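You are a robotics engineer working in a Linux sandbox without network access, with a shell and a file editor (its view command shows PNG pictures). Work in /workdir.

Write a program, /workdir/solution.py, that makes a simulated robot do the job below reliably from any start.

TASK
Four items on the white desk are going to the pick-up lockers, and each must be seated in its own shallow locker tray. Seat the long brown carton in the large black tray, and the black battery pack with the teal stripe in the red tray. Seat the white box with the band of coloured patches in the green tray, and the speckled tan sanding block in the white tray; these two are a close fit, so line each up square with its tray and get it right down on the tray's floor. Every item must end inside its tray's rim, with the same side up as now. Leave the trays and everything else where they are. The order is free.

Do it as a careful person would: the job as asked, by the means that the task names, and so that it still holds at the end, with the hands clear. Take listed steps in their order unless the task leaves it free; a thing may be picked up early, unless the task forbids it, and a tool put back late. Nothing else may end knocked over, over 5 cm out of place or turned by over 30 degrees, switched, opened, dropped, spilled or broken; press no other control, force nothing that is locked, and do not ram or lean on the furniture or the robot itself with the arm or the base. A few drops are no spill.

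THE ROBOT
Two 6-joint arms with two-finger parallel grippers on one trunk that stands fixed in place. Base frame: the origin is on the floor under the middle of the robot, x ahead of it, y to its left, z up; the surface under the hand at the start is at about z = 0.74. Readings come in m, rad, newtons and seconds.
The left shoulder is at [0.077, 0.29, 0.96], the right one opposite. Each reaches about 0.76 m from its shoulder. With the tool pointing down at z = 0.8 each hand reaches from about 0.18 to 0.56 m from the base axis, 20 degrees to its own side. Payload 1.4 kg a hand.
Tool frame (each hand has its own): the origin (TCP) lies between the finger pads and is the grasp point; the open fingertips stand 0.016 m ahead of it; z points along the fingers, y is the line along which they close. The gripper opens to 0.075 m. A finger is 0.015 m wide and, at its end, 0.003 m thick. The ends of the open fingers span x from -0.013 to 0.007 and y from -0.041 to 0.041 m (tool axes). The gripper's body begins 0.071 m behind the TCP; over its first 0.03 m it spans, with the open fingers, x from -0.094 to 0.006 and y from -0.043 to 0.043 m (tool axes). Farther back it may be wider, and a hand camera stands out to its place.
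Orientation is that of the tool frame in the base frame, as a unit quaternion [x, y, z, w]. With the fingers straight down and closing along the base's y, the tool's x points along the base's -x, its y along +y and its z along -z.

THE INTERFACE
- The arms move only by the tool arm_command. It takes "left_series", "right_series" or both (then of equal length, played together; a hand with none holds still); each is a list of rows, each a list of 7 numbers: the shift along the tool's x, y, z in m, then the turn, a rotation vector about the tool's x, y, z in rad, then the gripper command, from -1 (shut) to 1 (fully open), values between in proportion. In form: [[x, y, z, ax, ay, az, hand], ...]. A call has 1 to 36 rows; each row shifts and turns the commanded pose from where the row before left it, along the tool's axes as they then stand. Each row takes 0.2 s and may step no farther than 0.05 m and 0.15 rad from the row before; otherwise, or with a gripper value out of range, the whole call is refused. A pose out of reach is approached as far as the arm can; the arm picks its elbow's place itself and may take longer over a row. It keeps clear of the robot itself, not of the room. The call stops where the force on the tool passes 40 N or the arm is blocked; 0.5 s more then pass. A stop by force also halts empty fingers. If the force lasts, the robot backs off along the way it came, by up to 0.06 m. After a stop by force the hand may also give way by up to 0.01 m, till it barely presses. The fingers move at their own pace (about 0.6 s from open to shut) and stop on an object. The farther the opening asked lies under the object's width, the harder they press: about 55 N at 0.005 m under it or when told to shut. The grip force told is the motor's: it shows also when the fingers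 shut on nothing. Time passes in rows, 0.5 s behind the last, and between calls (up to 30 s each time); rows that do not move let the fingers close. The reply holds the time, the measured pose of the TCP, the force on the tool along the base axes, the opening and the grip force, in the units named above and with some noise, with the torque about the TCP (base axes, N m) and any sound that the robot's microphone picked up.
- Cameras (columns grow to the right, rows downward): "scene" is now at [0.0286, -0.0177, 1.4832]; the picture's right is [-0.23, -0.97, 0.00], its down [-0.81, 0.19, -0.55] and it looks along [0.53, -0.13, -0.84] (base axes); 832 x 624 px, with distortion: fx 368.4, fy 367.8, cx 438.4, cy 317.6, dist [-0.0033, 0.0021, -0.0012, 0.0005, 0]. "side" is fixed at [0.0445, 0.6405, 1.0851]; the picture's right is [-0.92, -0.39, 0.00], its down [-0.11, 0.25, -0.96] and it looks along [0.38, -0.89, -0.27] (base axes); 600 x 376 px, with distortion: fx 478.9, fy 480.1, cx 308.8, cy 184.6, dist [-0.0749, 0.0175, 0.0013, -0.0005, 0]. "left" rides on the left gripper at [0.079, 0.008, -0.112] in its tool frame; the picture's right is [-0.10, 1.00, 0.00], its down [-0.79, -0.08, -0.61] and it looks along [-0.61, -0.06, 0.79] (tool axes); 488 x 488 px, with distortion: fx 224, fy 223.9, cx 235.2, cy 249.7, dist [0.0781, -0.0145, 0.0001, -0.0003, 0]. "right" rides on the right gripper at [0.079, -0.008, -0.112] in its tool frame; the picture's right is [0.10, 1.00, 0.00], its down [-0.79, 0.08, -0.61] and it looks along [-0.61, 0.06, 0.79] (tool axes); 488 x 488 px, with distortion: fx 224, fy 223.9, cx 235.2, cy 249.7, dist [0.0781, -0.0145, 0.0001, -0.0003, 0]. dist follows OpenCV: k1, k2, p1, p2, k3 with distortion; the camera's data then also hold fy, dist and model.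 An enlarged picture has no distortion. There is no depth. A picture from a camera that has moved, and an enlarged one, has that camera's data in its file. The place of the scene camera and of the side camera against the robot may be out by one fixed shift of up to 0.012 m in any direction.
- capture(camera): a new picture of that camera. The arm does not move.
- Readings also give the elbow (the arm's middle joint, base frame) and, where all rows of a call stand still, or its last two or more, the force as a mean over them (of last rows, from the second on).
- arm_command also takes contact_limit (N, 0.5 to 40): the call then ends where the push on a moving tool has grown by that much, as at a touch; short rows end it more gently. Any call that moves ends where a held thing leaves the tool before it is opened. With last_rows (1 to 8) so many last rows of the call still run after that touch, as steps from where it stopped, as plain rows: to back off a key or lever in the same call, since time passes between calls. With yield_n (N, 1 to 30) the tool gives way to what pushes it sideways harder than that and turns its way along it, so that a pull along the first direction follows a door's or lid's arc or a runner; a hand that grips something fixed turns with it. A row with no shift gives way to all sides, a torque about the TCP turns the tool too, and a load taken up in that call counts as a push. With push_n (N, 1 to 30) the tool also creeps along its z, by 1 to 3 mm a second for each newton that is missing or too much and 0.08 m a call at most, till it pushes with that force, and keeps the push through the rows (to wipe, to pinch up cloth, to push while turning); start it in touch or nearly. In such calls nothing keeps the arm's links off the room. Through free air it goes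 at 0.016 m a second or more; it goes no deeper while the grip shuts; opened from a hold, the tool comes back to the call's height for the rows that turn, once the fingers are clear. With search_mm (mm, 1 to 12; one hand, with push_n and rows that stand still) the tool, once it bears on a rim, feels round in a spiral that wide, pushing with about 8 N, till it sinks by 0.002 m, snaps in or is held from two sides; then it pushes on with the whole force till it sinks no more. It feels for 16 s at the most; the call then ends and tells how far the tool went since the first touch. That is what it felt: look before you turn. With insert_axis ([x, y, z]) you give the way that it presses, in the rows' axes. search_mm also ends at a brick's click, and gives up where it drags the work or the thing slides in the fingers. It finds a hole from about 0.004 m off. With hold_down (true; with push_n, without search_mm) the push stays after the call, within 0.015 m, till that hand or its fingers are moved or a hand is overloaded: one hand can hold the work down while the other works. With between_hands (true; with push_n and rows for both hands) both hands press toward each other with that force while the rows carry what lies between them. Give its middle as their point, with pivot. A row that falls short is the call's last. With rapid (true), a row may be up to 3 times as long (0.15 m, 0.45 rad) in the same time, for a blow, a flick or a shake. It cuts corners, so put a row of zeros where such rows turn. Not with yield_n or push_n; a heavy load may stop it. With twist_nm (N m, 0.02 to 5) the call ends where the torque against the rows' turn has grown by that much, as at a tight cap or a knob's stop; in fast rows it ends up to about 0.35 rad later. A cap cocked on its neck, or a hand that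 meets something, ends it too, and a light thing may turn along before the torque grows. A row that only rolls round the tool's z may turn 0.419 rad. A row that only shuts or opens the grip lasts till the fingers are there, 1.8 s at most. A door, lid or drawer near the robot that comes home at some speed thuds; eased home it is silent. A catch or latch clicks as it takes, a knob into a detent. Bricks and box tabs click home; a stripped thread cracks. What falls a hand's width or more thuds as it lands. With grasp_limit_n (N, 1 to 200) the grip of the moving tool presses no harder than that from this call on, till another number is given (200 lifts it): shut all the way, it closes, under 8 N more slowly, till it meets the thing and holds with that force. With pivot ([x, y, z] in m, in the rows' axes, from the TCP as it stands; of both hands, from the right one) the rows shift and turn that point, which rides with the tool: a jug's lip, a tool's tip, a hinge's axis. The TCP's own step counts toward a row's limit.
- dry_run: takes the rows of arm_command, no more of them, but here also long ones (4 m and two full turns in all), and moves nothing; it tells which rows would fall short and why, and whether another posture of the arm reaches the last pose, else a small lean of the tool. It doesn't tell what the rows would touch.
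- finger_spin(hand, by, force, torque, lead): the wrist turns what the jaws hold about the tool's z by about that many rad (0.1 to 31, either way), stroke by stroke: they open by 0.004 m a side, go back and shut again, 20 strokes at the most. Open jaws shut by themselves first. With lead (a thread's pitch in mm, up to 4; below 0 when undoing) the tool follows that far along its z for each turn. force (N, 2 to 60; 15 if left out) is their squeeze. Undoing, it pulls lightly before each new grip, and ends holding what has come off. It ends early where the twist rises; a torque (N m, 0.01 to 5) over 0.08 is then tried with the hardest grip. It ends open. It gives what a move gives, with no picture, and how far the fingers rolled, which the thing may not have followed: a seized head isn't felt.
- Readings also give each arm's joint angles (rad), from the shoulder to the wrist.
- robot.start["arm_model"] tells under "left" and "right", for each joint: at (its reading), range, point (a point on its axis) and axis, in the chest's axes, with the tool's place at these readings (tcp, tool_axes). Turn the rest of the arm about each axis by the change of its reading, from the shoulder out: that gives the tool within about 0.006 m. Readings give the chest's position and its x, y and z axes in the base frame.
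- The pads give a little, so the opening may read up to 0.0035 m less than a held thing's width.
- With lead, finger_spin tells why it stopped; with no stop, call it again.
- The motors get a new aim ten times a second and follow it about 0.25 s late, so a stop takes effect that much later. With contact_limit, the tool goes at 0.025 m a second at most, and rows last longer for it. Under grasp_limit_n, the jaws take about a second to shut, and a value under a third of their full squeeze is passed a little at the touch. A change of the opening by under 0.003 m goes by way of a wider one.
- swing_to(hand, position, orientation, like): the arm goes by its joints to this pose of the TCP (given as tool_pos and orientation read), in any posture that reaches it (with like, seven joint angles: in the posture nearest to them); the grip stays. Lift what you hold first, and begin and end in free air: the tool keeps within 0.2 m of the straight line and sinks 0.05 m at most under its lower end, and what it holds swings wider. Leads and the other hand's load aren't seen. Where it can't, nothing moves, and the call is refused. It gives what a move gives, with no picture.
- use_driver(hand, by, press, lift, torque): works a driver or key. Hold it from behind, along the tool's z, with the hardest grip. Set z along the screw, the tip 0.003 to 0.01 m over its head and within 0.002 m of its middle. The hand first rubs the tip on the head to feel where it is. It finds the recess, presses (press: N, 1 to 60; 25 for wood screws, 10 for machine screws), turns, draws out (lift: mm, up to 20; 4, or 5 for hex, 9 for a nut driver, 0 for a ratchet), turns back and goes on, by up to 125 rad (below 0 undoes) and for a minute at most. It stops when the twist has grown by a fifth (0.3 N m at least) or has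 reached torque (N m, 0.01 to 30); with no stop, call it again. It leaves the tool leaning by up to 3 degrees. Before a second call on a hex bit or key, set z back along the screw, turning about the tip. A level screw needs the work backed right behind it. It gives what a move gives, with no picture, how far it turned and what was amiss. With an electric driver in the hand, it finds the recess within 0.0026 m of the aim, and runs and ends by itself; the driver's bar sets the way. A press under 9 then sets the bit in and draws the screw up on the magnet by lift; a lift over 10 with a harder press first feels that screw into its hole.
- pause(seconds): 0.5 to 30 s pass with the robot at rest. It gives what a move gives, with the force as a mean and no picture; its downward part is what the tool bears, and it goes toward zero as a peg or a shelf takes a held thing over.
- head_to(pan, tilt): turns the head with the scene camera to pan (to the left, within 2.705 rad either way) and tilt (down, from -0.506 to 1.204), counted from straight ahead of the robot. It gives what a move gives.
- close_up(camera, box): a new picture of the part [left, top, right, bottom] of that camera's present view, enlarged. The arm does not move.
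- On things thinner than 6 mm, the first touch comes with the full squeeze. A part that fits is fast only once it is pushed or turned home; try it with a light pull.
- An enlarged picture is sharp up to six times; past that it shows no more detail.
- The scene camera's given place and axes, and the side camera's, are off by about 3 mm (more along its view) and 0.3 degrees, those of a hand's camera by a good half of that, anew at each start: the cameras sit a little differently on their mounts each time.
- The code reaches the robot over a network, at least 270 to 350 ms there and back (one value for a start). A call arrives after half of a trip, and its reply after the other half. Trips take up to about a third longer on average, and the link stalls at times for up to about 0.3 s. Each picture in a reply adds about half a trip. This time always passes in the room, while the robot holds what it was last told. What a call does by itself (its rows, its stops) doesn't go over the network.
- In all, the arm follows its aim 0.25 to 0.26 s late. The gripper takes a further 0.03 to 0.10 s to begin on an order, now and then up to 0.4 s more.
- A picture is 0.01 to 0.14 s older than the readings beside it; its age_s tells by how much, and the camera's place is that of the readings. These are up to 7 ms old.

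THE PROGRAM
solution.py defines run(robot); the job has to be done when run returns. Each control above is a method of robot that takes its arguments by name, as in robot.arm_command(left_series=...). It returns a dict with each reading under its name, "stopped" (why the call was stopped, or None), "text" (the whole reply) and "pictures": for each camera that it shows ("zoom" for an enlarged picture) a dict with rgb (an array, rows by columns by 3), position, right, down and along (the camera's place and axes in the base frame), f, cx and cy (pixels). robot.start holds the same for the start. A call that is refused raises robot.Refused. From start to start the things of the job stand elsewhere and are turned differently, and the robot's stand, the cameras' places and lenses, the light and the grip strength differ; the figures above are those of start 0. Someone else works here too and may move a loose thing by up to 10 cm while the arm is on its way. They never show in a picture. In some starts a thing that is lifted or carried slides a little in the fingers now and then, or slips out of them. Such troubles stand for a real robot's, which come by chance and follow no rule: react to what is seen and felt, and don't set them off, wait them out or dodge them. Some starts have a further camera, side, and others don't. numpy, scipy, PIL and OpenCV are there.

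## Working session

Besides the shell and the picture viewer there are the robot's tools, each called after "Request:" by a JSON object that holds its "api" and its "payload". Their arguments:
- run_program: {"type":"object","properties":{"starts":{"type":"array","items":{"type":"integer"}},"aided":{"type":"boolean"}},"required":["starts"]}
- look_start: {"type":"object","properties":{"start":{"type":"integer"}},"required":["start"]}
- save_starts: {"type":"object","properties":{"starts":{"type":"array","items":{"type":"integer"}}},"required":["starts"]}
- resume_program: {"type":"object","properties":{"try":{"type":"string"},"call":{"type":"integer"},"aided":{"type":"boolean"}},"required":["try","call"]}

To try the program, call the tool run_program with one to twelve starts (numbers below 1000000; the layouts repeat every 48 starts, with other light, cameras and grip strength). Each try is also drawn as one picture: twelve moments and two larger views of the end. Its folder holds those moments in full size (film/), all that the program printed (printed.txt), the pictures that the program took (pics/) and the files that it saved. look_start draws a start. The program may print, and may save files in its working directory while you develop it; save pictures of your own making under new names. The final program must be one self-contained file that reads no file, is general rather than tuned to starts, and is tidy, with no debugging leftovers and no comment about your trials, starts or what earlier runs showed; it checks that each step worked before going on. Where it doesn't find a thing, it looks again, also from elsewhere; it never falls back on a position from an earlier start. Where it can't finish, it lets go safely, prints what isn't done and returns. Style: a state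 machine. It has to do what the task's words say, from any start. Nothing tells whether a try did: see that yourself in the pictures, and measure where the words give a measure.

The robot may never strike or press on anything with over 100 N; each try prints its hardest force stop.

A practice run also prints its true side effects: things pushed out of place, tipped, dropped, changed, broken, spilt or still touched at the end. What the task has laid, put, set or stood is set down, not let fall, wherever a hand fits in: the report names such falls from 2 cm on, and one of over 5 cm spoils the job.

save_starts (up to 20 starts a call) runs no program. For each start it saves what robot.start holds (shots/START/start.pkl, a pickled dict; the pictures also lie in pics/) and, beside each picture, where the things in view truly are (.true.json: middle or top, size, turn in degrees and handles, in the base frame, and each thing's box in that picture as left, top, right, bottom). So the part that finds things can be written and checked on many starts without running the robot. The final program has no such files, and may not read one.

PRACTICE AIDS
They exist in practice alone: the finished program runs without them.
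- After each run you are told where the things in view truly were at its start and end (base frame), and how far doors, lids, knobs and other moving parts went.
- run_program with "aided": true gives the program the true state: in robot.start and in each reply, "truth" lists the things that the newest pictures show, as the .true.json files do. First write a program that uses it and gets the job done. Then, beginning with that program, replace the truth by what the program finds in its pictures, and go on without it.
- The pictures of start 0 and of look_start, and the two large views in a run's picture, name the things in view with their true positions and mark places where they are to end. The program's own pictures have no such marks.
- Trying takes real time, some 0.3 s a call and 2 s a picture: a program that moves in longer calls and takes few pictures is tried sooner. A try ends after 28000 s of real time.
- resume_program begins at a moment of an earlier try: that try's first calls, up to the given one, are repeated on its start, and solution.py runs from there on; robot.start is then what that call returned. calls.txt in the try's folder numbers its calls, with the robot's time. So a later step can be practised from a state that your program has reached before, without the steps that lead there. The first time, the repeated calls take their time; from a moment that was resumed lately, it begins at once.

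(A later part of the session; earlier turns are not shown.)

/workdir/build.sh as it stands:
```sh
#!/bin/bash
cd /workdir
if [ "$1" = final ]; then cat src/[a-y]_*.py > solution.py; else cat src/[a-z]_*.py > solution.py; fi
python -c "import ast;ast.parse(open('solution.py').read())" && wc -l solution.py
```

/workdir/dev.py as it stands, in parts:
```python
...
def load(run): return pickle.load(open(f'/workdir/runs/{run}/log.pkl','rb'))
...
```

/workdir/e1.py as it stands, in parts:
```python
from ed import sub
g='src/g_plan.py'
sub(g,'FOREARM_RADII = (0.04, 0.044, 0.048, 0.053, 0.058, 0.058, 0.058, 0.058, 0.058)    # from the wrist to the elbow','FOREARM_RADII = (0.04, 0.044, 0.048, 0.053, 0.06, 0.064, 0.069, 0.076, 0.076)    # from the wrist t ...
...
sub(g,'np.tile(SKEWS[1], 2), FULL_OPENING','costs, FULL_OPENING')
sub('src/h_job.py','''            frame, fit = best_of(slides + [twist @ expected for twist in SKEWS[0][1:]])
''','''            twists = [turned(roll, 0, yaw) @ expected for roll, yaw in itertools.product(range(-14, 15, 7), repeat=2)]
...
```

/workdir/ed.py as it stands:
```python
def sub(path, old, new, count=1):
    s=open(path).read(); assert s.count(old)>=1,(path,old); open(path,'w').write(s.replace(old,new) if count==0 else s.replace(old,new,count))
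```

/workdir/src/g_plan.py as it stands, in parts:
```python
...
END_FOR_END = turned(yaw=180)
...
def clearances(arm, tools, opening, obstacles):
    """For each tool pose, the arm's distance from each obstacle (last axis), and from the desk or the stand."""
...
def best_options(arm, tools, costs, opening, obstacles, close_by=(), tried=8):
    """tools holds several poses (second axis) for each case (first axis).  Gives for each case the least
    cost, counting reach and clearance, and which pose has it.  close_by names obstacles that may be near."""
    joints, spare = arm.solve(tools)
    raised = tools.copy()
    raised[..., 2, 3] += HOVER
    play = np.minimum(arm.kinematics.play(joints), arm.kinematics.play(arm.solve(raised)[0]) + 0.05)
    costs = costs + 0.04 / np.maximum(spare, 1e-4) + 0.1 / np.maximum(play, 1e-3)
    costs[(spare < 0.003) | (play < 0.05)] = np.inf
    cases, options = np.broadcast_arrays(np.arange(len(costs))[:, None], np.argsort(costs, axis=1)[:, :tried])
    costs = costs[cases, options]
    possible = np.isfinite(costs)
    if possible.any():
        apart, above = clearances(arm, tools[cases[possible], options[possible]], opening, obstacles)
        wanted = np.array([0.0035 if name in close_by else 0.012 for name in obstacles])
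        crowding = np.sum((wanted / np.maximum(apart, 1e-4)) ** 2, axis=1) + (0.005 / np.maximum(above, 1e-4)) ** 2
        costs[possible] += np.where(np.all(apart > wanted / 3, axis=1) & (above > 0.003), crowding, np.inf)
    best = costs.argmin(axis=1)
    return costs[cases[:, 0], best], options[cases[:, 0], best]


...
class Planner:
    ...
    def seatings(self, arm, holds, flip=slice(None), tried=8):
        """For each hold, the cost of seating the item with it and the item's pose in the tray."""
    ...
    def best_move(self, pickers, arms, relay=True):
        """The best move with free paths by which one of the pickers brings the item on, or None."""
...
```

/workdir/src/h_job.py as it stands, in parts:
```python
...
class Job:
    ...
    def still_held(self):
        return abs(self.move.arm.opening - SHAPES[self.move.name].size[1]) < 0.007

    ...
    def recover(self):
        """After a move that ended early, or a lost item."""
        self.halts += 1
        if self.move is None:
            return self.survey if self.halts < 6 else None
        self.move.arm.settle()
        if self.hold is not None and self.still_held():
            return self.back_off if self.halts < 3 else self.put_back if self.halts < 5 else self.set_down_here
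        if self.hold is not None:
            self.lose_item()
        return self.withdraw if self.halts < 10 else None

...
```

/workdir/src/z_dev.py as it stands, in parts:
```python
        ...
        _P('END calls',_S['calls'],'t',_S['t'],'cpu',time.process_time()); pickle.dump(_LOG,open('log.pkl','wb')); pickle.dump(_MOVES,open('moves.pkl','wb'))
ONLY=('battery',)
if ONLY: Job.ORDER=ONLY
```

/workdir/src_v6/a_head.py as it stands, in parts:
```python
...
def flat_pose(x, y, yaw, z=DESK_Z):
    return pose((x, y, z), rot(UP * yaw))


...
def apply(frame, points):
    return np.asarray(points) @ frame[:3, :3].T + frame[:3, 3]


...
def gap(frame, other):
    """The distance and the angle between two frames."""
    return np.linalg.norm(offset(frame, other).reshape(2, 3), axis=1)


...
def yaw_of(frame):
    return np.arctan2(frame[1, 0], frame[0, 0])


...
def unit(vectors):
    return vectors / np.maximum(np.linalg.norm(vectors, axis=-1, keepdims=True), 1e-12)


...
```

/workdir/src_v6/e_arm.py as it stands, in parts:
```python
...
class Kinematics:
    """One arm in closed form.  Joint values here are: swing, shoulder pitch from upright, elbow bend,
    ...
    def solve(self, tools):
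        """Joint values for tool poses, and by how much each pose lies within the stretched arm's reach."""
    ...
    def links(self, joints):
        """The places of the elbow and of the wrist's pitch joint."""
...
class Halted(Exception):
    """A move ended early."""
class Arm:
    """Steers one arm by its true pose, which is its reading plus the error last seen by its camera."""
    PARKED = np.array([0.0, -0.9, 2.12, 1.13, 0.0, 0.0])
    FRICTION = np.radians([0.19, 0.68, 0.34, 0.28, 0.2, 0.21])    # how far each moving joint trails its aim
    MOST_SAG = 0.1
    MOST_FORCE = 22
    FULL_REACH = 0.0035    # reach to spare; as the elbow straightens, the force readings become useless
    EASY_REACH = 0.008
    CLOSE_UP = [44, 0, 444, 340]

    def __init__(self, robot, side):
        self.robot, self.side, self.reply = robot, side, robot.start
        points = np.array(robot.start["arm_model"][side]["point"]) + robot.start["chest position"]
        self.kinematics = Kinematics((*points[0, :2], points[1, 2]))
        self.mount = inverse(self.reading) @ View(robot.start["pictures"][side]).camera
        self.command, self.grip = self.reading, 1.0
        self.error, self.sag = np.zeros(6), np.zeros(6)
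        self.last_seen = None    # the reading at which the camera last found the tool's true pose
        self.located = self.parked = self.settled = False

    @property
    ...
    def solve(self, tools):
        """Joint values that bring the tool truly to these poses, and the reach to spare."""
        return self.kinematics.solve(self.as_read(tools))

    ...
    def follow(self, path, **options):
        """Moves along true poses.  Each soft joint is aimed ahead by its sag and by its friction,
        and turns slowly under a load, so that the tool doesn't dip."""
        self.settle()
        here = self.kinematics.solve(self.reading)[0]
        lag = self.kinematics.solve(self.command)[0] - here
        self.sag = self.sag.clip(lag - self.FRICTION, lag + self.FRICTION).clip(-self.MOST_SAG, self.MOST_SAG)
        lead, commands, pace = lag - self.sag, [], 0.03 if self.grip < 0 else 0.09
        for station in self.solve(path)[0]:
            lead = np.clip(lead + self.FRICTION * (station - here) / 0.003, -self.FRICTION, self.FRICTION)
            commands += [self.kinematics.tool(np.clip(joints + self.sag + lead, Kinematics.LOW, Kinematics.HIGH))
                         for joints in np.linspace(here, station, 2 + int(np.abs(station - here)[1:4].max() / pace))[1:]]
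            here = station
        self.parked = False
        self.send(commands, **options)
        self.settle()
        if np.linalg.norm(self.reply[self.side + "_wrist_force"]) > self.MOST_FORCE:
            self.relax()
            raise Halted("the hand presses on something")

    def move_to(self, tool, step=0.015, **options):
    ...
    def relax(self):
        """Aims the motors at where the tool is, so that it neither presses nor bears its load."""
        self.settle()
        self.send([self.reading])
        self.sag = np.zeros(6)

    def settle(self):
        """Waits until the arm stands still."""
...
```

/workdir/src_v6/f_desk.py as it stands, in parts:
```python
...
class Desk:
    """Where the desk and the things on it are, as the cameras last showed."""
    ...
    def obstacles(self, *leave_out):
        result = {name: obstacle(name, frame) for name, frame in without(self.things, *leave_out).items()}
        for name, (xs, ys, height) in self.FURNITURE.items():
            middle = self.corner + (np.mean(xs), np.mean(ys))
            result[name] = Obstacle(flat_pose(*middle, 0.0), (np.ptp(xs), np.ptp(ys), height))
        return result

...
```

```bash
cd /workdir && python st.py 019; grep -vE "^        mv" runs/019_start31/out.txt | cut -c1-210 | head -110
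```

```text
019_start31 SEARCH_BY_HAND@15 ttery:l0/s21/r13/c36> look#18 {'white tray'} look#20 {'white tray'} RECOVER@100 BACK_OFF@100 PUT_BACK@105 look#22 {'white tray'} SEARCH_BY_HAND@188 ttery:l50/s16/r12/c17 SEARCH_BY_HAND@333 END calls 359 t 924.4 cpu 60.1 qmin 0.00
[0 t=0] survey 
   search#0 reay:0.71 caon:0.71 bary:0.74 sack:0.63 whay:0.57
   search#1 reay:0.68 caon:0.70 bary:0.71 sack:0.60 whay:0.55 blay:0.47
   search#2 reay:0.70 caon:0.70 bary:0.71 sack:0.62 whay:0.56 blay:0.46
   seated [] unseen ['white box', 'green tray'] hard set()
[15 t=349] search_by_hand 
   look#3 q=0.69 err [-0.7 -3.8 -4.1]mm [ 2.2  0.7 -2.7]d reay:0.85/22 caon:0.71/23 bary:0.74/23 sack:0.69/61 whay:0.66/106 blay:0.73/49
      lag [ 2.1  1.5 -0.4] F [-5.2, 2.3, -1.8] w 0.075
   search#4 reay:0.84 caon:0.69 bary:0.73 sack:0.69 whay:0.66 blay:0.72
   look#5 q=0.69 err [-2.7 -5.4 -3.1]mm [ 3.2  1.8 -2.1]d reay:0.72/121 bary:0.70/81 whay:0.75/9 blay:0.55/9
      lag [ 0.6  2.  -1.7] F [-3.9, 0.2, -0.4] w 0.075
   search#6 reay:0.72 caon:0.00 bary:0.71 sack:0.00 whay:0.76 blay:0.61
   look#7 q=0.61 err [  2.4 -17.7 -10.3]mm [-2.5  3.1  0.9]d reay:0.64/107 caon:0.73/107 bary:0.67/47 blay:0.45/97
      lag [-1.6  6.4  3.5] F [-8.9, -4.6, -3.8] w 0.075
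   search#8 reay:0.64 caon:0.74 bary:0.67 sack:0.00 whay:0.00 blay:0.43
[34 t=408] choose 
   plan battery left lean 0 along 0 z 41 skew 21 spare 10 cost 37.6 relay [536. 168.]
[34 t=408] approach battery
   look#9 q=0.66 err [-0.7 -4.7 -6.3]mm [ 1.1  2.3 -2.3]d bary:0.60/81
      lag [ 1.8  0.8 -3.3] F [-8.7, 0.8, -0.5] w 0.075
   plan battery left lean 0 along 0 z 41 skew 21 spare 13 cost 36.5 relay [536. 168.]
[41 t=423] descend battery
   look#10 q=0.64 err [-1.8 -4.4 -6.9]mm [ 1.4  2.3 -2.2]d bary:0.69/74
      lag [ 3.5  1.2 -1.5] F [-8.4, 1.3, 0.1] w 0.075
   look#11 q=0.52 err [-1.  -6.6 -6.7]mm [ 1.4  2.1 -2.2]d bary:0.55/76
      lag [-0.5  1.  -4.4] F [-6.5, -0.7, -0.5] w 0.075
[61 t=449] grasp battery
   width 0.0595 40.1
[63 t=451] lift battery
   look#12 q=0.00 err [-1.  -6.6 -6.7]mm [ 1.4  2.1 -2.2]d 
      lag [13.5 -2.9 28.3] F [-1.0, -0.8, -4.3] w 0.058 hold [ 1.5 -0.9 46.8] d [ 1.8 -0.9  6.9]mm [-7.9  0.3  0.5]d
[69 t=458] route battery
   look#13 q=0.00 err [-1.  -6.6 -6.7]mm [ 1.4  2.1 -2.2]d 
      lag [11.3 -1.3 30.7] F [9.4, 0.0, -2.7] w 0.058 hold [ 1.3 -0.8 47.2] d [-0.2  0.2  0.4]mm [-0.  -0.2 -0.1]d
   look#14 q=0.00 err [-1.  -6.6 -6.7]mm [ 1.4  2.1 -2.2]d 
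      lag [ 8.7 -2.7 21.9] F [4.5, -0.5, -2.6] w 0.058 hold [ 1.  -0.8 47.3] d [-0.3 -0.   0.1]mm [ 0.1 -0.6  0.1]d
   look#15 q=0.66 err [-1.4 -7.2 -4.6]mm [ 1.9  3.  -2.5]d reay:0.77/32
      lag [ 8.4 -4.  23.8] F [-3.2, -0.3, -4.6] w 0.058 hold [ 1.1 -1.1 47.1] d [ 0.1 -0.3 -0.2]mm [ 0.4 -0.1 -0.1]d
   look#16 q=0.63 err [-1.  -7.  -5.2]mm [ 2.1  2.4 -1.9]d reay:0.68/61
      lag [ 8.  -5.5 25.4] F [-2.0, -1.3, -4.0] w 0.058 hold [ 1.1 -1.2 46.8] d [ 0.  -0.1 -0.2]mm [ 0.1 -0.   0. ]d
   look#17 q=0.68 err [-1.7 -6.9 -6.6]mm [ 1.8  1.6 -1.9]d reay:0.71/107
      lag [ 3.1 -7.  11.6] F [-7.4, 0.7, -3.0] w 0.058 hold [ 1.1 -1.2 46.9] d [-0.  -0.   0.1]mm [-0.  -0.  -0.1]d
   look#18 q=0.68 err [-2.5 -5.7 -6. ]mm [ 1.8  1.2 -2.1]d reay:0.73/104 sack:0.65/12 whay:0.26/39 MISSING {'white tray'}
      lag [ 1.1 -5.8 11. ] F [0.6, 0.3, -2.0] w 0.058 hold [ 1.1 -1.2 46.9] d [ 0. -0. -0.]mm [ 0.  0. -0.]d
   look#19 q=0.53 err [-2.1 -4.4 -7.7]mm [ 1.1  0.8 -1.9]d sack:0.84/9 whay:0.32/68 blay:0.63/57
      lag [ 1.8 -6.1 14.1] F [-1.8, 0.4, -3.2] w 0.058 hold [ 1.1 -1.2 46.9] d [-0.1  0.   0.1]mm [-0.  -0.1 -0. ]d
   look#20 q=0.50 err [-1.8 -4.  -6.1]mm [ 1.2  0.3 -1.8]d reay:0.85/18 caon:0.70/25 sack:0.72/22 whay:0.24/107 blay:0.58/54 MISSING {'white tray'}
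      lag [-0.2 -3.2 12.2] F [-2.8, 1.0, -4.0] w 0.058 hold [ 1.1 -1.2 47. ] d [-0.  -0.   0.1]mm [0.1 0.1 0. ]d
[100 t=498] recover battery
[100 t=498] back_off battery
   look#21 q=0.54 err [ -3.1 -13.2 -29.7]mm [ 3.3  0.4 -2.4]d sack:0.64/42 whay:0.50/81
      lag [-9.4  1.5 10. ] F [1.0, 0.6, -2.7] w 0.058 hold [ 1.  -0.9 47. ] d [-0.   0.3  0. ]mm [-0.5 -0.1 -0.4]d
[105 t=503] route battery
[105 t=503] put_back battery
[105 t=503] route battery
   look#22 q=0.50 err [ -3.4  -8.1 -12.5]mm [ 0.4 -0.4 -2.3]d reay:0.82/26 caon:0.71/10 sack:0.71/37 whay:0.24/112 blay:0.64/33 MISSING {'white tray'}
      lag [-3.1  0.3  8.1] F [-4.3, 1.0, -3.0] w 0.058 hold [ 1.1 -1.2 47.1] d [ 0.  -0.3  0. ]mm [0.5 0.  0.4]d
   look#23 q=0.51 err [ -2.3  -7.2 -13.8]mm [ 0.4  1.1 -2.6]d sack:0.86/14 whay:0.30/76 blay:0.63/24
      lag [1.6 0.7 9.5] F [-2.9, -0.8, -2.8] w 0.058 hold [ 1.  -1.  47.1] d [-0.   0.2  0.1]mm [-0.2 -0.1 -0.1]d
   look#24 q=0.60 err [ -3.3  -7.6 -11. ]mm [ 1.3  1.3 -2.5]d reay:0.69/47 sack:0.91/12 whay:0.38/44
      lag [ 4.3 -0.4 18. ] F [7.7, -0.8, -2.4] w 0.058 hold [ 1.  -1.1 47. ] d [ 0.  -0.  -0.1]mm [ 0.  -0.1  0.1]d
   look#25 q=0.66 err [ -2.9  -7.3 -10.5]mm [ 1.1  1.7 -2.3]d reay:0.72/34
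      lag [ 5.9  0.3 15.8] F [-0.2, -0.2, -3.2] w 0.058 hold [ 1.1 -1.1 46.9] d [ 0.  -0.  -0.1]mm [ 0.1 -0.   0.2]d
   look#26 q=0.54 err [-3.9 -6.4 -9.4]mm [ 1.7  1.8 -2.7]d sack:0.72/15
      lag [ 7.3 -0.6 18.7] F [6.7, -1.1, -1.4] w 0.058 hold [ 1.1 -1.2 46.9] d [ 0.  -0.2 -0.1]mm [0.3 0.1 0. ]d
   look#27 q=0.51 err [-6.5 -7.5 -9.8]mm [ 1.3  1.4 -2. ]d sack:0.47/17
      lag [ 9.5 -0.4 19.1] F [-3.3, -0.5, -3.7] w 0.058 hold [ 1.3 -1.3 47. ] d [ 0.2 -0.1  0.1]mm [-0.1  0.3  0. ]d
[134 t=543] align battery
   look#28 q=0.60 err [ -4.6  -7.  -10.7]mm [ 1.6  0.3 -2. ]d sack:0.90/10
      lag [ 7.3 -0.4 10.7] F [-7.5, 0.5, -3.4] w 0.058 hold [ 1.5 -1.3 47.1] d [ 0.2 -0.   0.1]mm [0.1 0.5 0. ]d
   look#29 q=0.00 err [ -4.6  -7.  -10.7]mm [ 1.6  0.3 -2. ]d 
      lag [ 7.6 -2.4 11.7] F [-8.5, 0.4, -2.5] w 0.058 hold [ 1.2 -0.8 47.3] d [-0.2  0.5  0.2]mm [-0.9 -0.1 -0.5]d
   look#30 q=0.00 err [ -4.6  -7.  -10.7]mm [ 1.6  0.3 -2. ]d 
      lag [12.  -1.3 24.4] F [1.0, -1.6, -4.0] w 0.0578 hold [ 1.1 -0.8 47.5] d [-0.1  0.   0.2]mm [-0.2 -0.2 -0.2]d
   look#31 q=0.00 err [ -4.6  -7.  -10.7]mm [ 1.6  0.3 -2. ]d 
      lag [11.9 -2.4 26.9] F [11.2, -1.1, -3.5] w 0.0578 hold [ 1.2 -0.8 47.5] d [ 0. -0. -0.]mm [-0.   0.  -0.1]d
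[166 t=582] lower battery
   look#32 q=0.00 err [ -4.6  -7.  -10.7]mm [ 1.6  0.3 -2. ]d 
      lag [ 7.2 -2.7  9.9] F [-7.9, 0.8, -1.0] w 0.0578 hold [ 1.2 -0.8 47.4] d [ 0.   0.  -0.1]mm [0.2 0.1 0.2]d
[169 t=584] release battery
[174 t=592] inspect battery
   look#33 q=0.68 err [-1.3 -8.7 -5.2]mm [ 0.7  0.9 -2. ]d bary:0.54/65 sack:0.72/17
      lag [ 2.4  1.6 10.9] F [7.9, 0.0, 0.4] w 0.0747
[177 t=594] survey 
   search#34 caon:0.73 bary:0.71 sack:0.62 reay:0.71 blay:0.46 whay:0.58
   search#35 caon:0.74 bary:0.68 sack:0.58 reay:0.68 blay:0.46 whay:0.55
   search#36 caon:0.69 bary:0.65 sack:0.61 reay:0.68 blay:0.45 whay:0.57
   seated [] unseen ['white box', 'green tray'] hard set()
[188 t=612] search_by_hand battery
   look#37 q=0.68 err [-1.4 -2.7 -4.9]mm [ 2.   0.6 -2.8]d caon:0.70/20 bary:0.72/34 sack:0.73/43 reay:0.85/15 blay:0.72/46 whay:0.62/107
      lag [ 2.7 -1.5 -0.6] F [-5.8, 2.8, -1.1] w 0.0747
   search#38 caon:0.68 bary:0.71 sack:0.71 reay:0.85 blay:0.71 whay:0.61
   look#39 q=0.59 err [  4.7 -16.8  -5.9]mm [-3.2  2.2  1. ]d caon:0.76/59 bary:0.75/70 sack:0.69/12 reay:0.71/121 blay:0.47/151 whay:0.47/124
      lag [-6.4  2.1  2.2] F [-3.8, -2.2, -1.3] w 0.075
   search#40 caon:0.75 bary:0.74 sack:0.69 reay:0.71 blay:0.46 whay:0.47
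   look#41 q=0.69 err [-3.1 -4.9 -2.5]mm [ 3.1  1.9 -2.1]d bary:0.72/87 reay:0.71/119 blay:0.64/13 whay:0.57/12
      lag [ 2.2  2.7 -1.2] F [-6.4, 2.4, -2.6] w 0.0747
   search#42 caon:0.00 bary:0.72 sack:0.00 reay:0.71 blay:0.63 whay:0.54
   look#43 q=0.60 err [  1.5 -15.9  -8.2]mm [-3.   3.2  0.8]d caon:0.72/85 bary:0.57/23 reay:0.66/121 blay:0.45/77 whay:0.51/15
      lag [-0.8  6.5  3.4] F [-6.2, -3.2, -2.9] w 0.075
   search#44 caon:0.73 bary:0.59 sack:0.00 reay:0.68 blay:0.42 whay:0.45
[214 t=687] choose 
   plan battery left lean 50 along -23 z 35 skew 22 spare 27 cost 19.5 
[214 t=687] approach battery
   look#45 q=0.65 err [-1.1 -3.9 -1.8]mm [ 2.5  3.4 -1.9]d bary:0.69/87
      lag [ 2.8  2.6 -3.4] F [-7.3, 3.8, 0.1] w 0.0747
   plan battery left lean 50 along -15 z 35 skew 16 spare 12 cost 16.7 
[220 t=702] descend battery
   look#46 q=0.66 err [-2.5 -3.9 -1.8]mm [ 2.4  3.5 -2. ]d bary:0.70/87
      lag [ 2.4  2.5 -2.6] F [-6.9, 2.6, -0.3] w 0.0747
```

```bash
cd /workdir && export OMP_NUM_THREADS=1 OPENBLAS_NUM_THREADS=1 && cat > f3.py <<'E'
from dev import *
np.set_printoptions(precision=1)
rows=[]; K=Kinematics((0,0,0))
for d in sorted(glob.glob('runs/01[234679]*/moves.pkl')):
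    run=d.split('/')[1]
    for m in pickle.load(open(d,'rb')):
        rad=np.linalg.norm(K.links(m['q1'])[1][:2])
        rows.append((abs(m['c1']-m['q1'])[0]*rad*1000,run,m['t'],m['side'],m['held'],m['F'],round(rad*1000),round(np.degrees(m['c1']-m['q1'])[0],1)))
x=np.array([r[0] for r in rows]); print(len(x),np.percentile(x,[50,90,99]))
for r in sorted(rows,reverse=True):
    if r[0]>4.5 and r[1] not in('017_start30','012_start9'): print('%.1f'%r[0],*r[1:])
print([round(r[0]) for r in rows if r[1]=='017_start30' and r[0]>4][:30])
E
python f3.py | head -50
```

```text
4156 [ 1.   2.8 38.4]
23.4 013_start1 336.5 right True [-6.4, 9.9, 0.6] 355 -3.8
12.5 013_start1 333.0 right True [-4.9, 6.0, -0.5] 345 -2.1
7.4 019_start31 675.7 right False [-6.2, -3.2, -2.9] 471 0.9
7.4 019_start31 397.6 right False [-8.9, -4.6, -3.8] 471 0.9
6.8 012_start4 429.4 left True [-5.4, 3.5, -3.7] 517 0.7
6.4 013_start1 329.3 right True [-3.9, 1.6, 0.2] 334 -1.1
6.4 019_start31 914.3 right False [-4.8, -2.9, -2.2] 471 0.8
6.3 012_start4 386.9 left False [0.8, -0.6, 1.5] 469 0.8
6.2 012_start1 572.7 left False [-6.3, 3.6, 0.8] 517 -0.7
6.1 019_start31 876.7 right False [-5.6, -4.1, -2.8] 455 0.8
5.9 019_start31 639.1 right False [-3.8, -2.2, -1.3] 454 0.7
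5.8 012_start4 448.6 left True [-7.9, 4.5, -0.6] 508 0.7
5.7 012_start4 226.9 left False [0.0, -1.4, -2.3] 467 0.7
5.7 012_start4 393.0 left False [5.3, -3.6, -2.1] 465 0.7
5.6 012_start4 404.9 left False [-3.6, 0.7, 2.3] 465 0.7
5.6 012_start4 389.4 left False [-1.0, -0.7, 1.0] 467 0.7
5.5 017_start28 447.6 right False [-4.1, -0.8, -0.6] 514 -0.6
5.4 017_start28 445.0 right False [0.8, 0.8, 0.0] 513 -0.6
5.3 012_start4 383.0 left False [0.1, 0.3, -1.3] 469 0.6
5.2 012_start4 402.5 left False [-2.6, 2.3, 1.7] 466 0.6
4.7 016_start20 74.4 left False [-4.1, 1.4, 0.0] 465 0.6
4.7 012_start4 395.6 left False [-0.3, 0.0, -2.2] 464 0.6
4.6 012_start4 397.9 left False [1.0, -0.5, -2.4] 464 0.6
4.5 012_start4 445.1 left True [-5.9, 3.6, -0.5] 508 0.5
[5, 10, 16, 20, 24, 27, 31, 34, 37, 40, 43, 46, 47, 46, 9, 4, 14, 21, 27, 32, 32, 4, 15, 20, 7, 10, 13, 17, 21, 24]
```

```bash
cd /workdir && export OMP_NUM_THREADS=1 OPENBLAS_NUM_THREADS=1 && cat > e2.py <<'E'
from ed import sub
a='src/e_arm.py'; g='src/g_plan.py'; h='src/h_job.py'
sub(a,'''    MOST_FORCE = 22
''','''    MOST_FORCE = 22
    MOST_SIDE_LAG = 0.0095    # the swing bears no weight, so only a touch holds the wrist this far from its aim
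''')
sub(a,'''        self.located = self.parked = self.settled = False
''','''        self.wariness = 1.0      # how much a plan counts the nearness of furniture
        self.located = self.parked = self.settled = False
''')
sub(a,'''        if np.linalg.norm(self.reply[self.side + "_wrist_force"]) > self.MOST_FORCE:
            self.relax()
            raise Halted("the hand presses on something")
''','''        if self.presses():
            self.relax()
            raise Halted("the arm presses on something")

    def presses(self):
        wrist, aim = ((apply(frame, Kinematics.WRIST_IN_TOOL) - self.kinematics.base) * (1, 1, 0)
                      for frame in (self.reading, self.command))
        return (np.linalg.norm(np.cross(unit(wrist), aim)) > self.MOST_SIDE_LAG
                or np.linalg.norm(self.reply[self.side + "_wrist_force"]) > self.MOST_FORCE)
''')
sub(g,'''        crowding = np.sum((wanted / np.maximum(apart, 1e-4)) ** 2, axis=1) + (0.005 / np.maximum(above, 1e-4)) ** 2
''','''        weights = np.array([arm.wariness if name in Desk.FURNITURE else 1.0 for name in obstacles])
        crowding = (wanted / np.maximum(apart, 1e-4)) ** 2 @ weights + (0.005 / np.maximum(above, 1e-4)) ** 2
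''')
sub(h,'''        self.move.arm.settle()
        if self.hold is not None and self.still_held():
            return self.back_off''','''        self.move.arm.settle()
        self.move.arm.wariness += 2
        if self.hold is not None and self.still_held():
            return self.back_off''')
sub('src/z_dev.py',"ONLY=('battery',)","ONLY=()")
E
python e2.py && cat > p5.py <<'E'
from dev import *
import sys
class R: pass
lay=pickle.load(open('layouts.pkl','rb'))
r=R(); r.start=pickle.load(open('shots/13/start.pkl','rb')); arms=[Arm(r,h) for h in('left','right')]
for s in [int(x) for x in sys.argv[1:]] or sorted(lay):
    d=Desk(); d.corner,T=lay[s]; d.things=dict(T)
    o=f'{s:2d} '; t0=time.time()
    for n in('white box','sanding block','carton','battery'):
        o+=n[-3:]+':'
        for leg in range(3):
            P=Planner(d,n); m=P.best_move(arms,arms,relay=leg==0)
            if m is None: o+=' NONE'; break
            z=m.hold[:3,2]; sk=np.degrees(min(gap(m.pick,m.hold)[1],gap(END_FOR_END@m.pick,m.hold)[1]))
            o+=f' {m.arm.side[0]}{np.degrees(np.arctan2(z[0],-z[2])):.0f}/{m.hold[0,3]*1000:.0f}/s{sk:.0f}/r{m.arm.solve(d.things[n]@m.pick)[1]*1000:.0f} c{m.cost:.0f}'
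            if m.spot is None:
                seat=P.seatings(m.arm,m.hold[None])[1][0]; ob={k:v for k,v in d.obstacles().items() if k=='tent'}
                t=clearances(m.arm,(seat@m.hold)[None],0.06,ob)[0][0,0]; o+=f' T{t*1000:.0f}' if t<0.015 else ''
                d.things[n]=flat_pose(*seat[:2,3],yaw_of(seat),.744); break
            d.things[n]=m.spot; o+=' >'
        o+=' | '
    print(o,f'{time.time()-t0:.0f}s',flush=True)
E
python p5.py
```

```text
 0 box: r20/0/s0/r68 c3 | ock: l15/0/s0/r67 c3 | ton: r10/0/s0/r144 c3 | ery: r50/-15/s0/r27 c5 |  4s
 1 box: l30/-9/s0/r55 c3 | ock: l15/0/s0/r71 c3 | ton: r40/-15/s0/r237 c3 | ery: l55/-15/s7/r24 c9 |  3s
 2 box: l40/-19/s7/r33 c6 | ock: l25/-10/s0/r49 c3 | ton: r15/0/s0/r118 c4 | ery: r55/-30/s0/r16 c9 |  3s
 3 box: l30/-19/s0/r130 c4 | ock: l25/0/s0/r70 c3 | ton: r25/0/s0/r142 c2 | ery: l55/-23/s0/r45 c7 |  4s
 4 box: r25/0/s0/r47 c3 | ock: l35/-10/s0/r70 c3 | ton: r15/0/s0/r164 c2 | ery: l55/-23/s0/r61 c9 |  4s
 5 box: l45/-9/s0/r41 c5 | ock: l40/-10/s0/r37 c5 | ton: r15/0/s0/r157 c2 | ery: r60/-23/s10/r12 c15 |  3s
 6 box: r15/-9/s0/r59 c5 | ock: l5/0/s0/r56 c4 | ton: r20/0/s0/r198 c2 | ery: r50/-8/s0/r27 c5 |  4s
 7 box: r25/0/s0/r57 c5 | ock: l45/-10/s10/r28 c9 | ton: r15/0/s0/r138 c3 | ery: r40/-30/s20/r12 c21 |  4s
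 8 box: r35/-9/s0/r35 c4 | ock: l20/0/s0/r69 c3 | ton: r35/-15/s0/r170 c3 | ery: l50/-8/s0/r54 c16 > r40/-8/s0/r134 c3 |  5s
 9 box: l25/9/s0/r51 c4 | ock: l20/0/s0/r53 c3 | ton: r15/0/s0/r136 c2 | ery: r55/-23/s0/r10 c15 T12 |  4s
10 box: r30/-9/s0/r49 c3 | ock: l20/10/s7/r24 c6 | ton: r10/0/s0/r150 c3 | ery: l50/-23/s0/r26 c18 > r30/-8/s0/r102 c3 |  5s
11 box: l30/-19/s0/r62 c4 | ock: l30/-10/s0/r50 c4 | ton: r15/0/s0/r76 c4 | ery: l55/-23/s7/r22 c25 > r25/0/s0/r141 c9 |  4s
12 box: l20/0/s0/r65 c4 | ock: l20/0/s0/r88 c3 | ton: r15/0/s0/r109 c3 | ery: l50/30/s10/r17 c24 > r45/-8/s0/r113 c4 |  5s
13 box: l15/0/s0/r58 c3 | ock: l20/0/s0/r67 c3 | ton: r5/0/s0/r151 c4 | ery: r40/-8/s0/r30 c4 |  4s
14 box: l25/0/s0/r78 c2 | ock: l30/-10/s0/r51 c4 | ton: r15/0/s0/r165 c4 T14 | ery: l55/-30/s0/r77 c8 |  3s
15 box: r15/0/s0/r51 c3 | ock: l15/0/s0/r104 c2 | ton: r30/0/s0/r232 c5 T12 | ery: r45/-8/s7/r20 c11 |  4s
16 box: l30/-9/s0/r95 c5 | ock: l10/0/s0/r62 c3 | ton: r10/0/s0/r125 c4 | ery: l55/-23/s7/r18 c20 > r45/-8/s0/r99 c5 |  4s
17 box: l30/-9/s0/r64 c3 | ock: l20/0/s0/r69 c2 | ton: r10/0/s0/r140 c2 | ery: l55/-30/s0/r90 c18 |  4s
18 box: r5/0/s0/r34 c3 | ock: l15/0/s0/r83 c3 | ton: r25/-15/s0/r241 c4 | ery: r50/-15/s16/r19 c12 |  4s
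19 box: r20/0/s0/r56 c3 | ock: l-5/0/s14/r22 c11 | ton: r0/15/s0/r127 c3 | ery: r40/-30/s16/r11 c18 |  4s
20 box: l25/0/s0/r55 c3 | ock: l20/0/s0/r64 c2 | ton: r0/15/s0/r77 c6 T12 | ery: r50/8/s20/r11 c27 T8 |  4s
21 box: l5/0/s0/r83 c3 | ock: l30/-21/s7/r66 c7 | ton: r45/-15/s0/r259 c4 T13 | ery: l50/-15/s0/r91 c14 |  4s
22 box: l25/0/s0/r73 c3 | ock: l20/0/s0/r94 c2 | ton: r10/15/s0/r80 c6 T11 | ery: l50/-8/s0/r45 c17 > r40/0/s0/r106 c5 T13 |  4s
23 box: l20/0/s0/r73 c3 | ock: l20/0/s0/r86 c2 | ton: r25/-46/s0/r198 c13 T8 | ery: r50/-23/s7/r12 c12 |  4s
24 box: r25/0/s0/r50 c3 | ock: l20/0/s0/r57 c3 | ton: r10/0/s0/r182 c4 | ery: r55/-15/s10/r16 c10 |  4s
25 box: l20/0/s0/r51 c5 | ock: l20/0/s0/r52 c3 | ton: r30/15/s7/r156 c7 | ery: l55/-15/s7/r29 c8 |  3s
26 box: l20/0/s0/r90 c3 | ock: l15/0/s0/r95 c3 | ton: r20/-15/s0/r144 c3 | ery: l50/0/s7/r71 c6 |  3s
27 box: l15/0/s0/r74 c3 | ock: l15/0/s0/r97 c2 | ton: r25/-15/s0/r184 c4 | ery: l55/-30/s10/r14 c20 |  4s
28 box: l25/0/s0/r67 c3 | ock: l10/0/s0/r100 c2 | ton: r5/15/s0/r148 c3 | ery: r40/-30/s16/r9 c17 |  4s
29 box: l15/-19/s0/r34 c6 | ock: l0/0/s0/r114 c3 | ton: r20/0/s0/r140 c4 | ery: r55/-15/s0/r24 c6 |  3s
30 box: l20/0/s0/r76 c2 | ock: l15/0/s0/r108 c2 | ton: r30/-15/s0/r273 c7 T11 | ery: r45/-8/s7/r14 c11 T8 |  4s
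31 box: l30/0/s0/r65 c3 | ock: l25/0/s0/r73 c3 | ton: r30/-15/s0/r91 c7 T9 | ery: l45/-30/s30/r9 c40 |  3s
```

```bash
cd /workdir && ./build.sh
```

```text
1875 solution.py
```

Request:
{"api": "run_program", "payload": {"starts": [79,78,71,57], "aided": true}}

```text
start 79: the program ran to its end; ended at 625 s after 433 calls; force stops 0; side effects: none; picture: runs/020_start79/film.png
truly, at the start (base frame, m): small carton middle [0.506, -0.033, 0.766], turned -8.0 degrees; scrap tray top [0.546, -0.188, 0.744], turned 177.0 degrees; box of colour swatches middle [0.571, 0.099, 0.762], turned 159.0 degrees; pass tray top [0.409, 0.093, 0.744], turned -173.0 degrees; sanding block middle [0.572, 0.209, 0.755], turned -175.0 degrees; bearing tray top [0.404, 0.209, 0.744], turned 17.0 degrees; battery pack middle [0.678, 0.221, 0.765], turned -1.0 degrees; reject tray top [0.688, -0.033, 0.744], turned -53.0 degrees; bearing tray middle [0.404, 0.209, 0.748], turned 17.0 degrees; left tent hem middle [0.411, -0.528, 0.78], turned to 0.0 degrees (shut 0.0, open 88.0); pass tray middle [0.409, 0.093, 0.748], turned -173.0 degrees; left tent flap middle [0.411, -0.527, 1.138], turned to 0.0 degrees (shut 0.0, open 88.0); printed feather ornament middle [0.517, 0.377, 0.804], turned -30.0 degrees; computer mouse middle [0.565, 0.45, 0.763], turned -65.0 degrees; hair spray can cap middle [0.535, 0.55, 0.963], turned -82.0 degrees; hair spray can middle [0.535, 0.55, 0.855], turned -82.0 degrees
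truly, at the end (base frame, m): small carton middle [0.544, -0.189, 0.77], turned -3.0 degrees; scrap tray top [0.546, -0.188, 0.744], turned 177.0 degrees; box of colour swatches middle [0.409, 0.092, 0.766], turned -173.0 degrees; pass tray top [0.409, 0.093, 0.744], turned -173.0 degrees; sanding block middle [0.405, 0.213, 0.759], turned -163.0 degrees; bearing tray top [0.405, 0.21, 0.744], turned 17.0 degrees; battery pack middle [0.686, -0.03, 0.769], turned 37.0 degrees; reject tray top [0.687, -0.034, 0.744], turned -53.0 degrees; left tent flap middle [0.411, -0.527, 1.138], turned to 0.0 degrees (shut 0.0, open 88.0); bearing tray middle [0.405, 0.21, 0.748], turned 17.0 degrees; left tent hem middle [0.411, -0.528, 0.78], turned to 0.0 degrees (shut 0.0, open 88.0); printed feather ornament middle [0.517, 0.377, 0.804], turned -30.0 degrees; hair spray can cap middle [0.535, 0.55, 0.963], turned -82.0 degrees; pass tray middle [0.409, 0.093, 0.748], turned -173.0 degrees
truly, parts that move: left tent hem turns from 0 (shut) to 88 (open) degrees: 0 at the start, 0 to 0 on the way, 0 at the end; left tent flap turns from 0 (shut) to 88 (open) degrees: 0 at the start, 0 to 0 on the way, 0 at the end; left tent left zip slides from 0 (shut) to 637 (open) mm: 0 at the start, 0 to 0 on the way, 0 at the end; table lamp switch turns from -19 (shut) to 19 (open) degrees: 19 at the start, 19 to 19 on the way, 19 at the end; computer tower power button slides from 0 (shut) to 3 (open) mm: -0 at the start, -0 to -0 on the way, -0 at the end
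All four items are seated.

start 78: the program ran to its end; ended at 443 s after 292 calls; force stops 0; side effects: none; picture: runs/020_start78/film.png
truly, at the start (base frame, m): small carton middle [0.34, -0.103, 0.766], turned 8.0 degrees; scrap tray top [0.374, -0.24, 0.744], turned -4.0 degrees; box of colour swatches middle [0.456, 0.012, 0.762], turned 133.0 degrees; pass tray top [0.32, 0.045, 0.744], turned 0.0 degrees; sanding block middle [0.47, 0.15, 0.755], turned 0.0 degrees; bearing tray top [0.32, 0.145, 0.744], turned 0.0 degrees; battery pack middle [0.603, 0.084, 0.765], turned 100.0 degrees; reject tray top [0.596, -0.08, 0.744], turned -122.0 degrees; scrap tray middle [0.374, -0.24, 0.75], turned -4.0 degrees; bearing tray middle [0.32, 0.145, 0.748], turned 0.0 degrees; pass tray middle [0.32, 0.045, 0.748], turned 0.0 degrees; reject tray middle [0.596, -0.08, 0.748], turned -122.0 degrees; printed feather ornament middle [0.417, 0.327, 0.804], turned -30.0 degrees; computer mouse middle [0.465, 0.4, 0.763], turned -65.0 degrees; left tent hem middle [0.311, -0.578, 0.78], turned to 0.0 degrees (shut 0.0, open 88.0); left tent flap middle [0.311, -0.577, 1.138], turned to 0.0 degrees (shut 0.0, open 88.0)
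truly, at the end (base frame, m): small carton middle [0.374, -0.239, 0.77], turned -4.0 degrees; scrap tray top [0.374, -0.24, 0.744], turned -4.0 degrees; box of colour swatches middle [0.319, 0.045, 0.766], turned -180.0 degrees; pass tray top [0.32, 0.045, 0.744], turned 0.0 degrees; sanding block middle [0.321, 0.146, 0.759], turned 0.0 degrees; bearing tray top [0.322, 0.149, 0.744], turned 0.0 degrees; battery pack middle [0.594, -0.081, 0.769], turned 147.0 degrees; reject tray top [0.596, -0.08, 0.744], turned -122.0 degrees; left tent flap middle [0.311, -0.577, 1.138], turned to 0.0 degrees (shut 0.0, open 88.0); hair spray can cap middle [0.435, 0.5, 0.963], turned -82.0 degrees; printed feather ornament middle [0.417, 0.327, 0.804], turned -30.0 degrees; scrap tray middle [0.374, -0.24, 0.75], turned -4.0 degrees; bearing tray middle [0.322, 0.149, 0.748], turned 0.0 degrees; hair spray can middle [0.435, 0.5, 0.855], turned -82.0 degrees; left tent hem middle [0.311, -0.578, 0.78], turned to 0.0 degrees (shut 0.0, open 88.0); computer mouse middle [0.465, 0.4, 0.763], turned -65.0 degrees
truly, parts that move: left tent hem turns from 0 (shut) to 88 (open) degrees: 0 at the start, 0 to 0 on the way, 0 at the end; left tent flap turns from 0 (shut) to 88 (open) degrees: 0 at the start, 0 to 0 on the way, 0 at the end; table lamp switch turns from -19 (shut) to 19 (open) degrees: 19 at the start, 19 to 19 on the way, 19 at the end
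All four items are seated.

start 71: the program ran to its end; ended at 433 s after 278 calls; force stops 0; side effects: none; picture: runs/020_start71/film.png
truly, at the start (base frame, m): small carton middle [0.419, -0.107, 0.766], turned 173.0 degrees; scrap tray top [0.412, -0.245, 0.744], turned 6.0 degrees; box of colour swatches middle [0.499, 0.062, 0.762], turned -15.0 degrees; pass tray top [0.349, 0.044, 0.744], turned 174.0 degrees; sanding block middle [0.52, 0.15, 0.755], turned 0.0 degrees; bearing tray top [0.37, 0.145, 0.744], turned 0.0 degrees; battery pack middle [0.659, 0.035, 0.765], turned 99.0 degrees; reject tray top [0.626, -0.099, 0.744], turned 32.0 degrees; bearing tray middle [0.37, 0.145, 0.748], turned 0.0 degrees; pass tray middle [0.349, 0.044, 0.748], turned 174.0 degrees; printed feather ornament middle [0.467, 0.327, 0.804], turned -30.0 degrees; scrap tray middle [0.412, -0.245, 0.75], turned 6.0 degrees; computer mouse middle [0.515, 0.4, 0.763], turned -65.0 degrees; hair spray can middle [0.485, 0.5, 0.855], turned -82.0 degrees; reject tray middle [0.626, -0.099, 0.748], turned 32.0 degrees; table lamp middle [0.695, 0.456, 0.981], turned -76.0 degrees
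truly, at the end (base frame, m): small carton middle [0.398, -0.241, 0.77], turned -179.0 degrees; box of colour swatches middle [0.348, 0.044, 0.766], turned -6.0 degrees; pass tray top [0.349, 0.044, 0.744], turned 174.0 degrees; sanding block middle [0.371, 0.145, 0.759], turned 1.0 degrees; bearing tray top [0.371, 0.146, 0.744], turned 1.0 degrees; battery pack middle [0.625, -0.099, 0.769], turned 118.0 degrees; reject tray top [0.626, -0.099, 0.744], turned 32.0 degrees; left tent flap middle [0.361, -0.577, 1.138], turned to 0.0 degrees (shut 0.0, open 88.0); hair spray can cap middle [0.485, 0.5, 0.963], turned -82.0 degrees; printed feather ornament middle [0.467, 0.327, 0.804], turned -30.0 degrees; scrap tray middle [0.412, -0.245, 0.75], turned 6.0 degrees; bearing tray middle [0.371, 0.146, 0.748], turned 1.0 degrees; hair spray can middle [0.485, 0.5, 0.855], turned -82.0 degrees; left tent hem middle [0.361, -0.578, 0.78], turned to 0.0 degrees (shut 0.0, open 88.0); pass tray middle [0.349, 0.044, 0.748], turned 174.0 degrees; computer mouse middle [0.515, 0.4, 0.763], turned -65.0 degrees
truly, parts that move: left tent flap turns from 0 (shut) to 88 (open) degrees: 0 at the start, 0 to 0 on the way, 0 at the end; left tent left zip slides from 0 (shut) to 637 (open) mm: 0 at the start, 0 to 0 on the way, 0 at the end; left tent hem turns from 0 (shut) to 88 (open) degrees: 0 at the start, 0 to 0 on the way, 0 at the end; table lamp switch turns from -19 (shut) to 19 (open) degrees: 19 at the start, 19 to 19 on the way, 19 at the end; computer tower power button slides from 0 (shut) to 3 (open) mm: -0 at the start, -0 to -0 on the way, -0 at the end
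All four items are seated.

start 57: the program ran to its end; ended at 525 s after 365 calls; force stops 0; side effects: none; picture: runs/020_start57/film.png
truly, at the start (base frame, m): small carton middle [0.404, -0.07, 0.766], turned -169.0 degrees; scrap tray top [0.42, -0.21, 0.744], turned 0.0 degrees; box of colour swatches middle [0.519, 0.038, 0.762], turned -1.0 degrees; pass tray top [0.37, 0.045, 0.744], turned 0.0 degrees; sanding block middle [0.541, 0.145, 0.755], turned 33.0 degrees; bearing tray top [0.37, 0.145, 0.744], turned 0.0 degrees; battery pack middle [0.678, 0.07, 0.765], turned -59.0 degrees; reject tray top [0.672, -0.096, 0.744], turned -143.0 degrees; bearing tray middle [0.37, 0.145, 0.748], turned 0.0 degrees; pass tray middle [0.37, 0.045, 0.748], turned 0.0 degrees; printed feather ornament middle [0.467, 0.327, 0.804], turned -30.0 degrees; scrap tray middle [0.42, -0.21, 0.75], turned 0.0 degrees; computer mouse middle [0.515, 0.4, 0.763], turned -65.0 degrees; hair spray can cap middle [0.485, 0.5, 0.963], turned -82.0 degrees; hair spray can middle [0.485, 0.5, 0.855], turned -82.0 degrees; reject tray middle [0.672, -0.096, 0.748], turned -143.0 degrees
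truly, at the end (base frame, m): small carton middle [0.42, -0.212, 0.77], turned 179.0 degrees; scrap tray top [0.42, -0.21, 0.744], turned 0.0 degrees; box of colour swatches middle [0.369, 0.045, 0.766], turned 0.0 degrees; pass tray top [0.37, 0.045, 0.744], turned 0.0 degrees; sanding block middle [0.369, 0.146, 0.759], turned 0.0 degrees; bearing tray top [0.37, 0.145, 0.744], turned 0.0 degrees; battery pack middle [0.666, -0.095, 0.769], turned -51.0 degrees; reject tray top [0.672, -0.096, 0.744], turned -142.0 degrees; left tent flap middle [0.361, -0.577, 1.138], turned to 0.0 degrees (shut 0.0, open 88.0); hair spray can cap middle [0.485, 0.5, 0.963], turned -82.0 degrees; printed feather ornament middle [0.467, 0.327, 0.804], turned -30.0 degrees; bearing tray middle [0.37, 0.145, 0.748], turned 0.0 degrees; scrap tray middle [0.42, -0.21, 0.75], turned 0.0 degrees; hair spray can middle [0.485, 0.5, 0.855], turned -82.0 degrees; left tent hem middle [0.361, -0.578, 0.78], turned to 0.0 degrees (shut 0.0, open 88.0); pass tray middle [0.37, 0.045, 0.748], turned 0.0 degrees
truly, parts that move: left tent flap turns from 0 (shut) to 88 (open) degrees: 0 at the start, 0 to 0 on the way, 0 at the end; left tent hem turns from 0 (shut) to 88 (open) degrees: 0 at the start, 0 to 0 on the way, 0 at the end; table lamp switch turns from -19 (shut) to 19 (open) degrees: 19 at the start, 19 to 19 on the way, 19 at the end
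All four items are seated.
```

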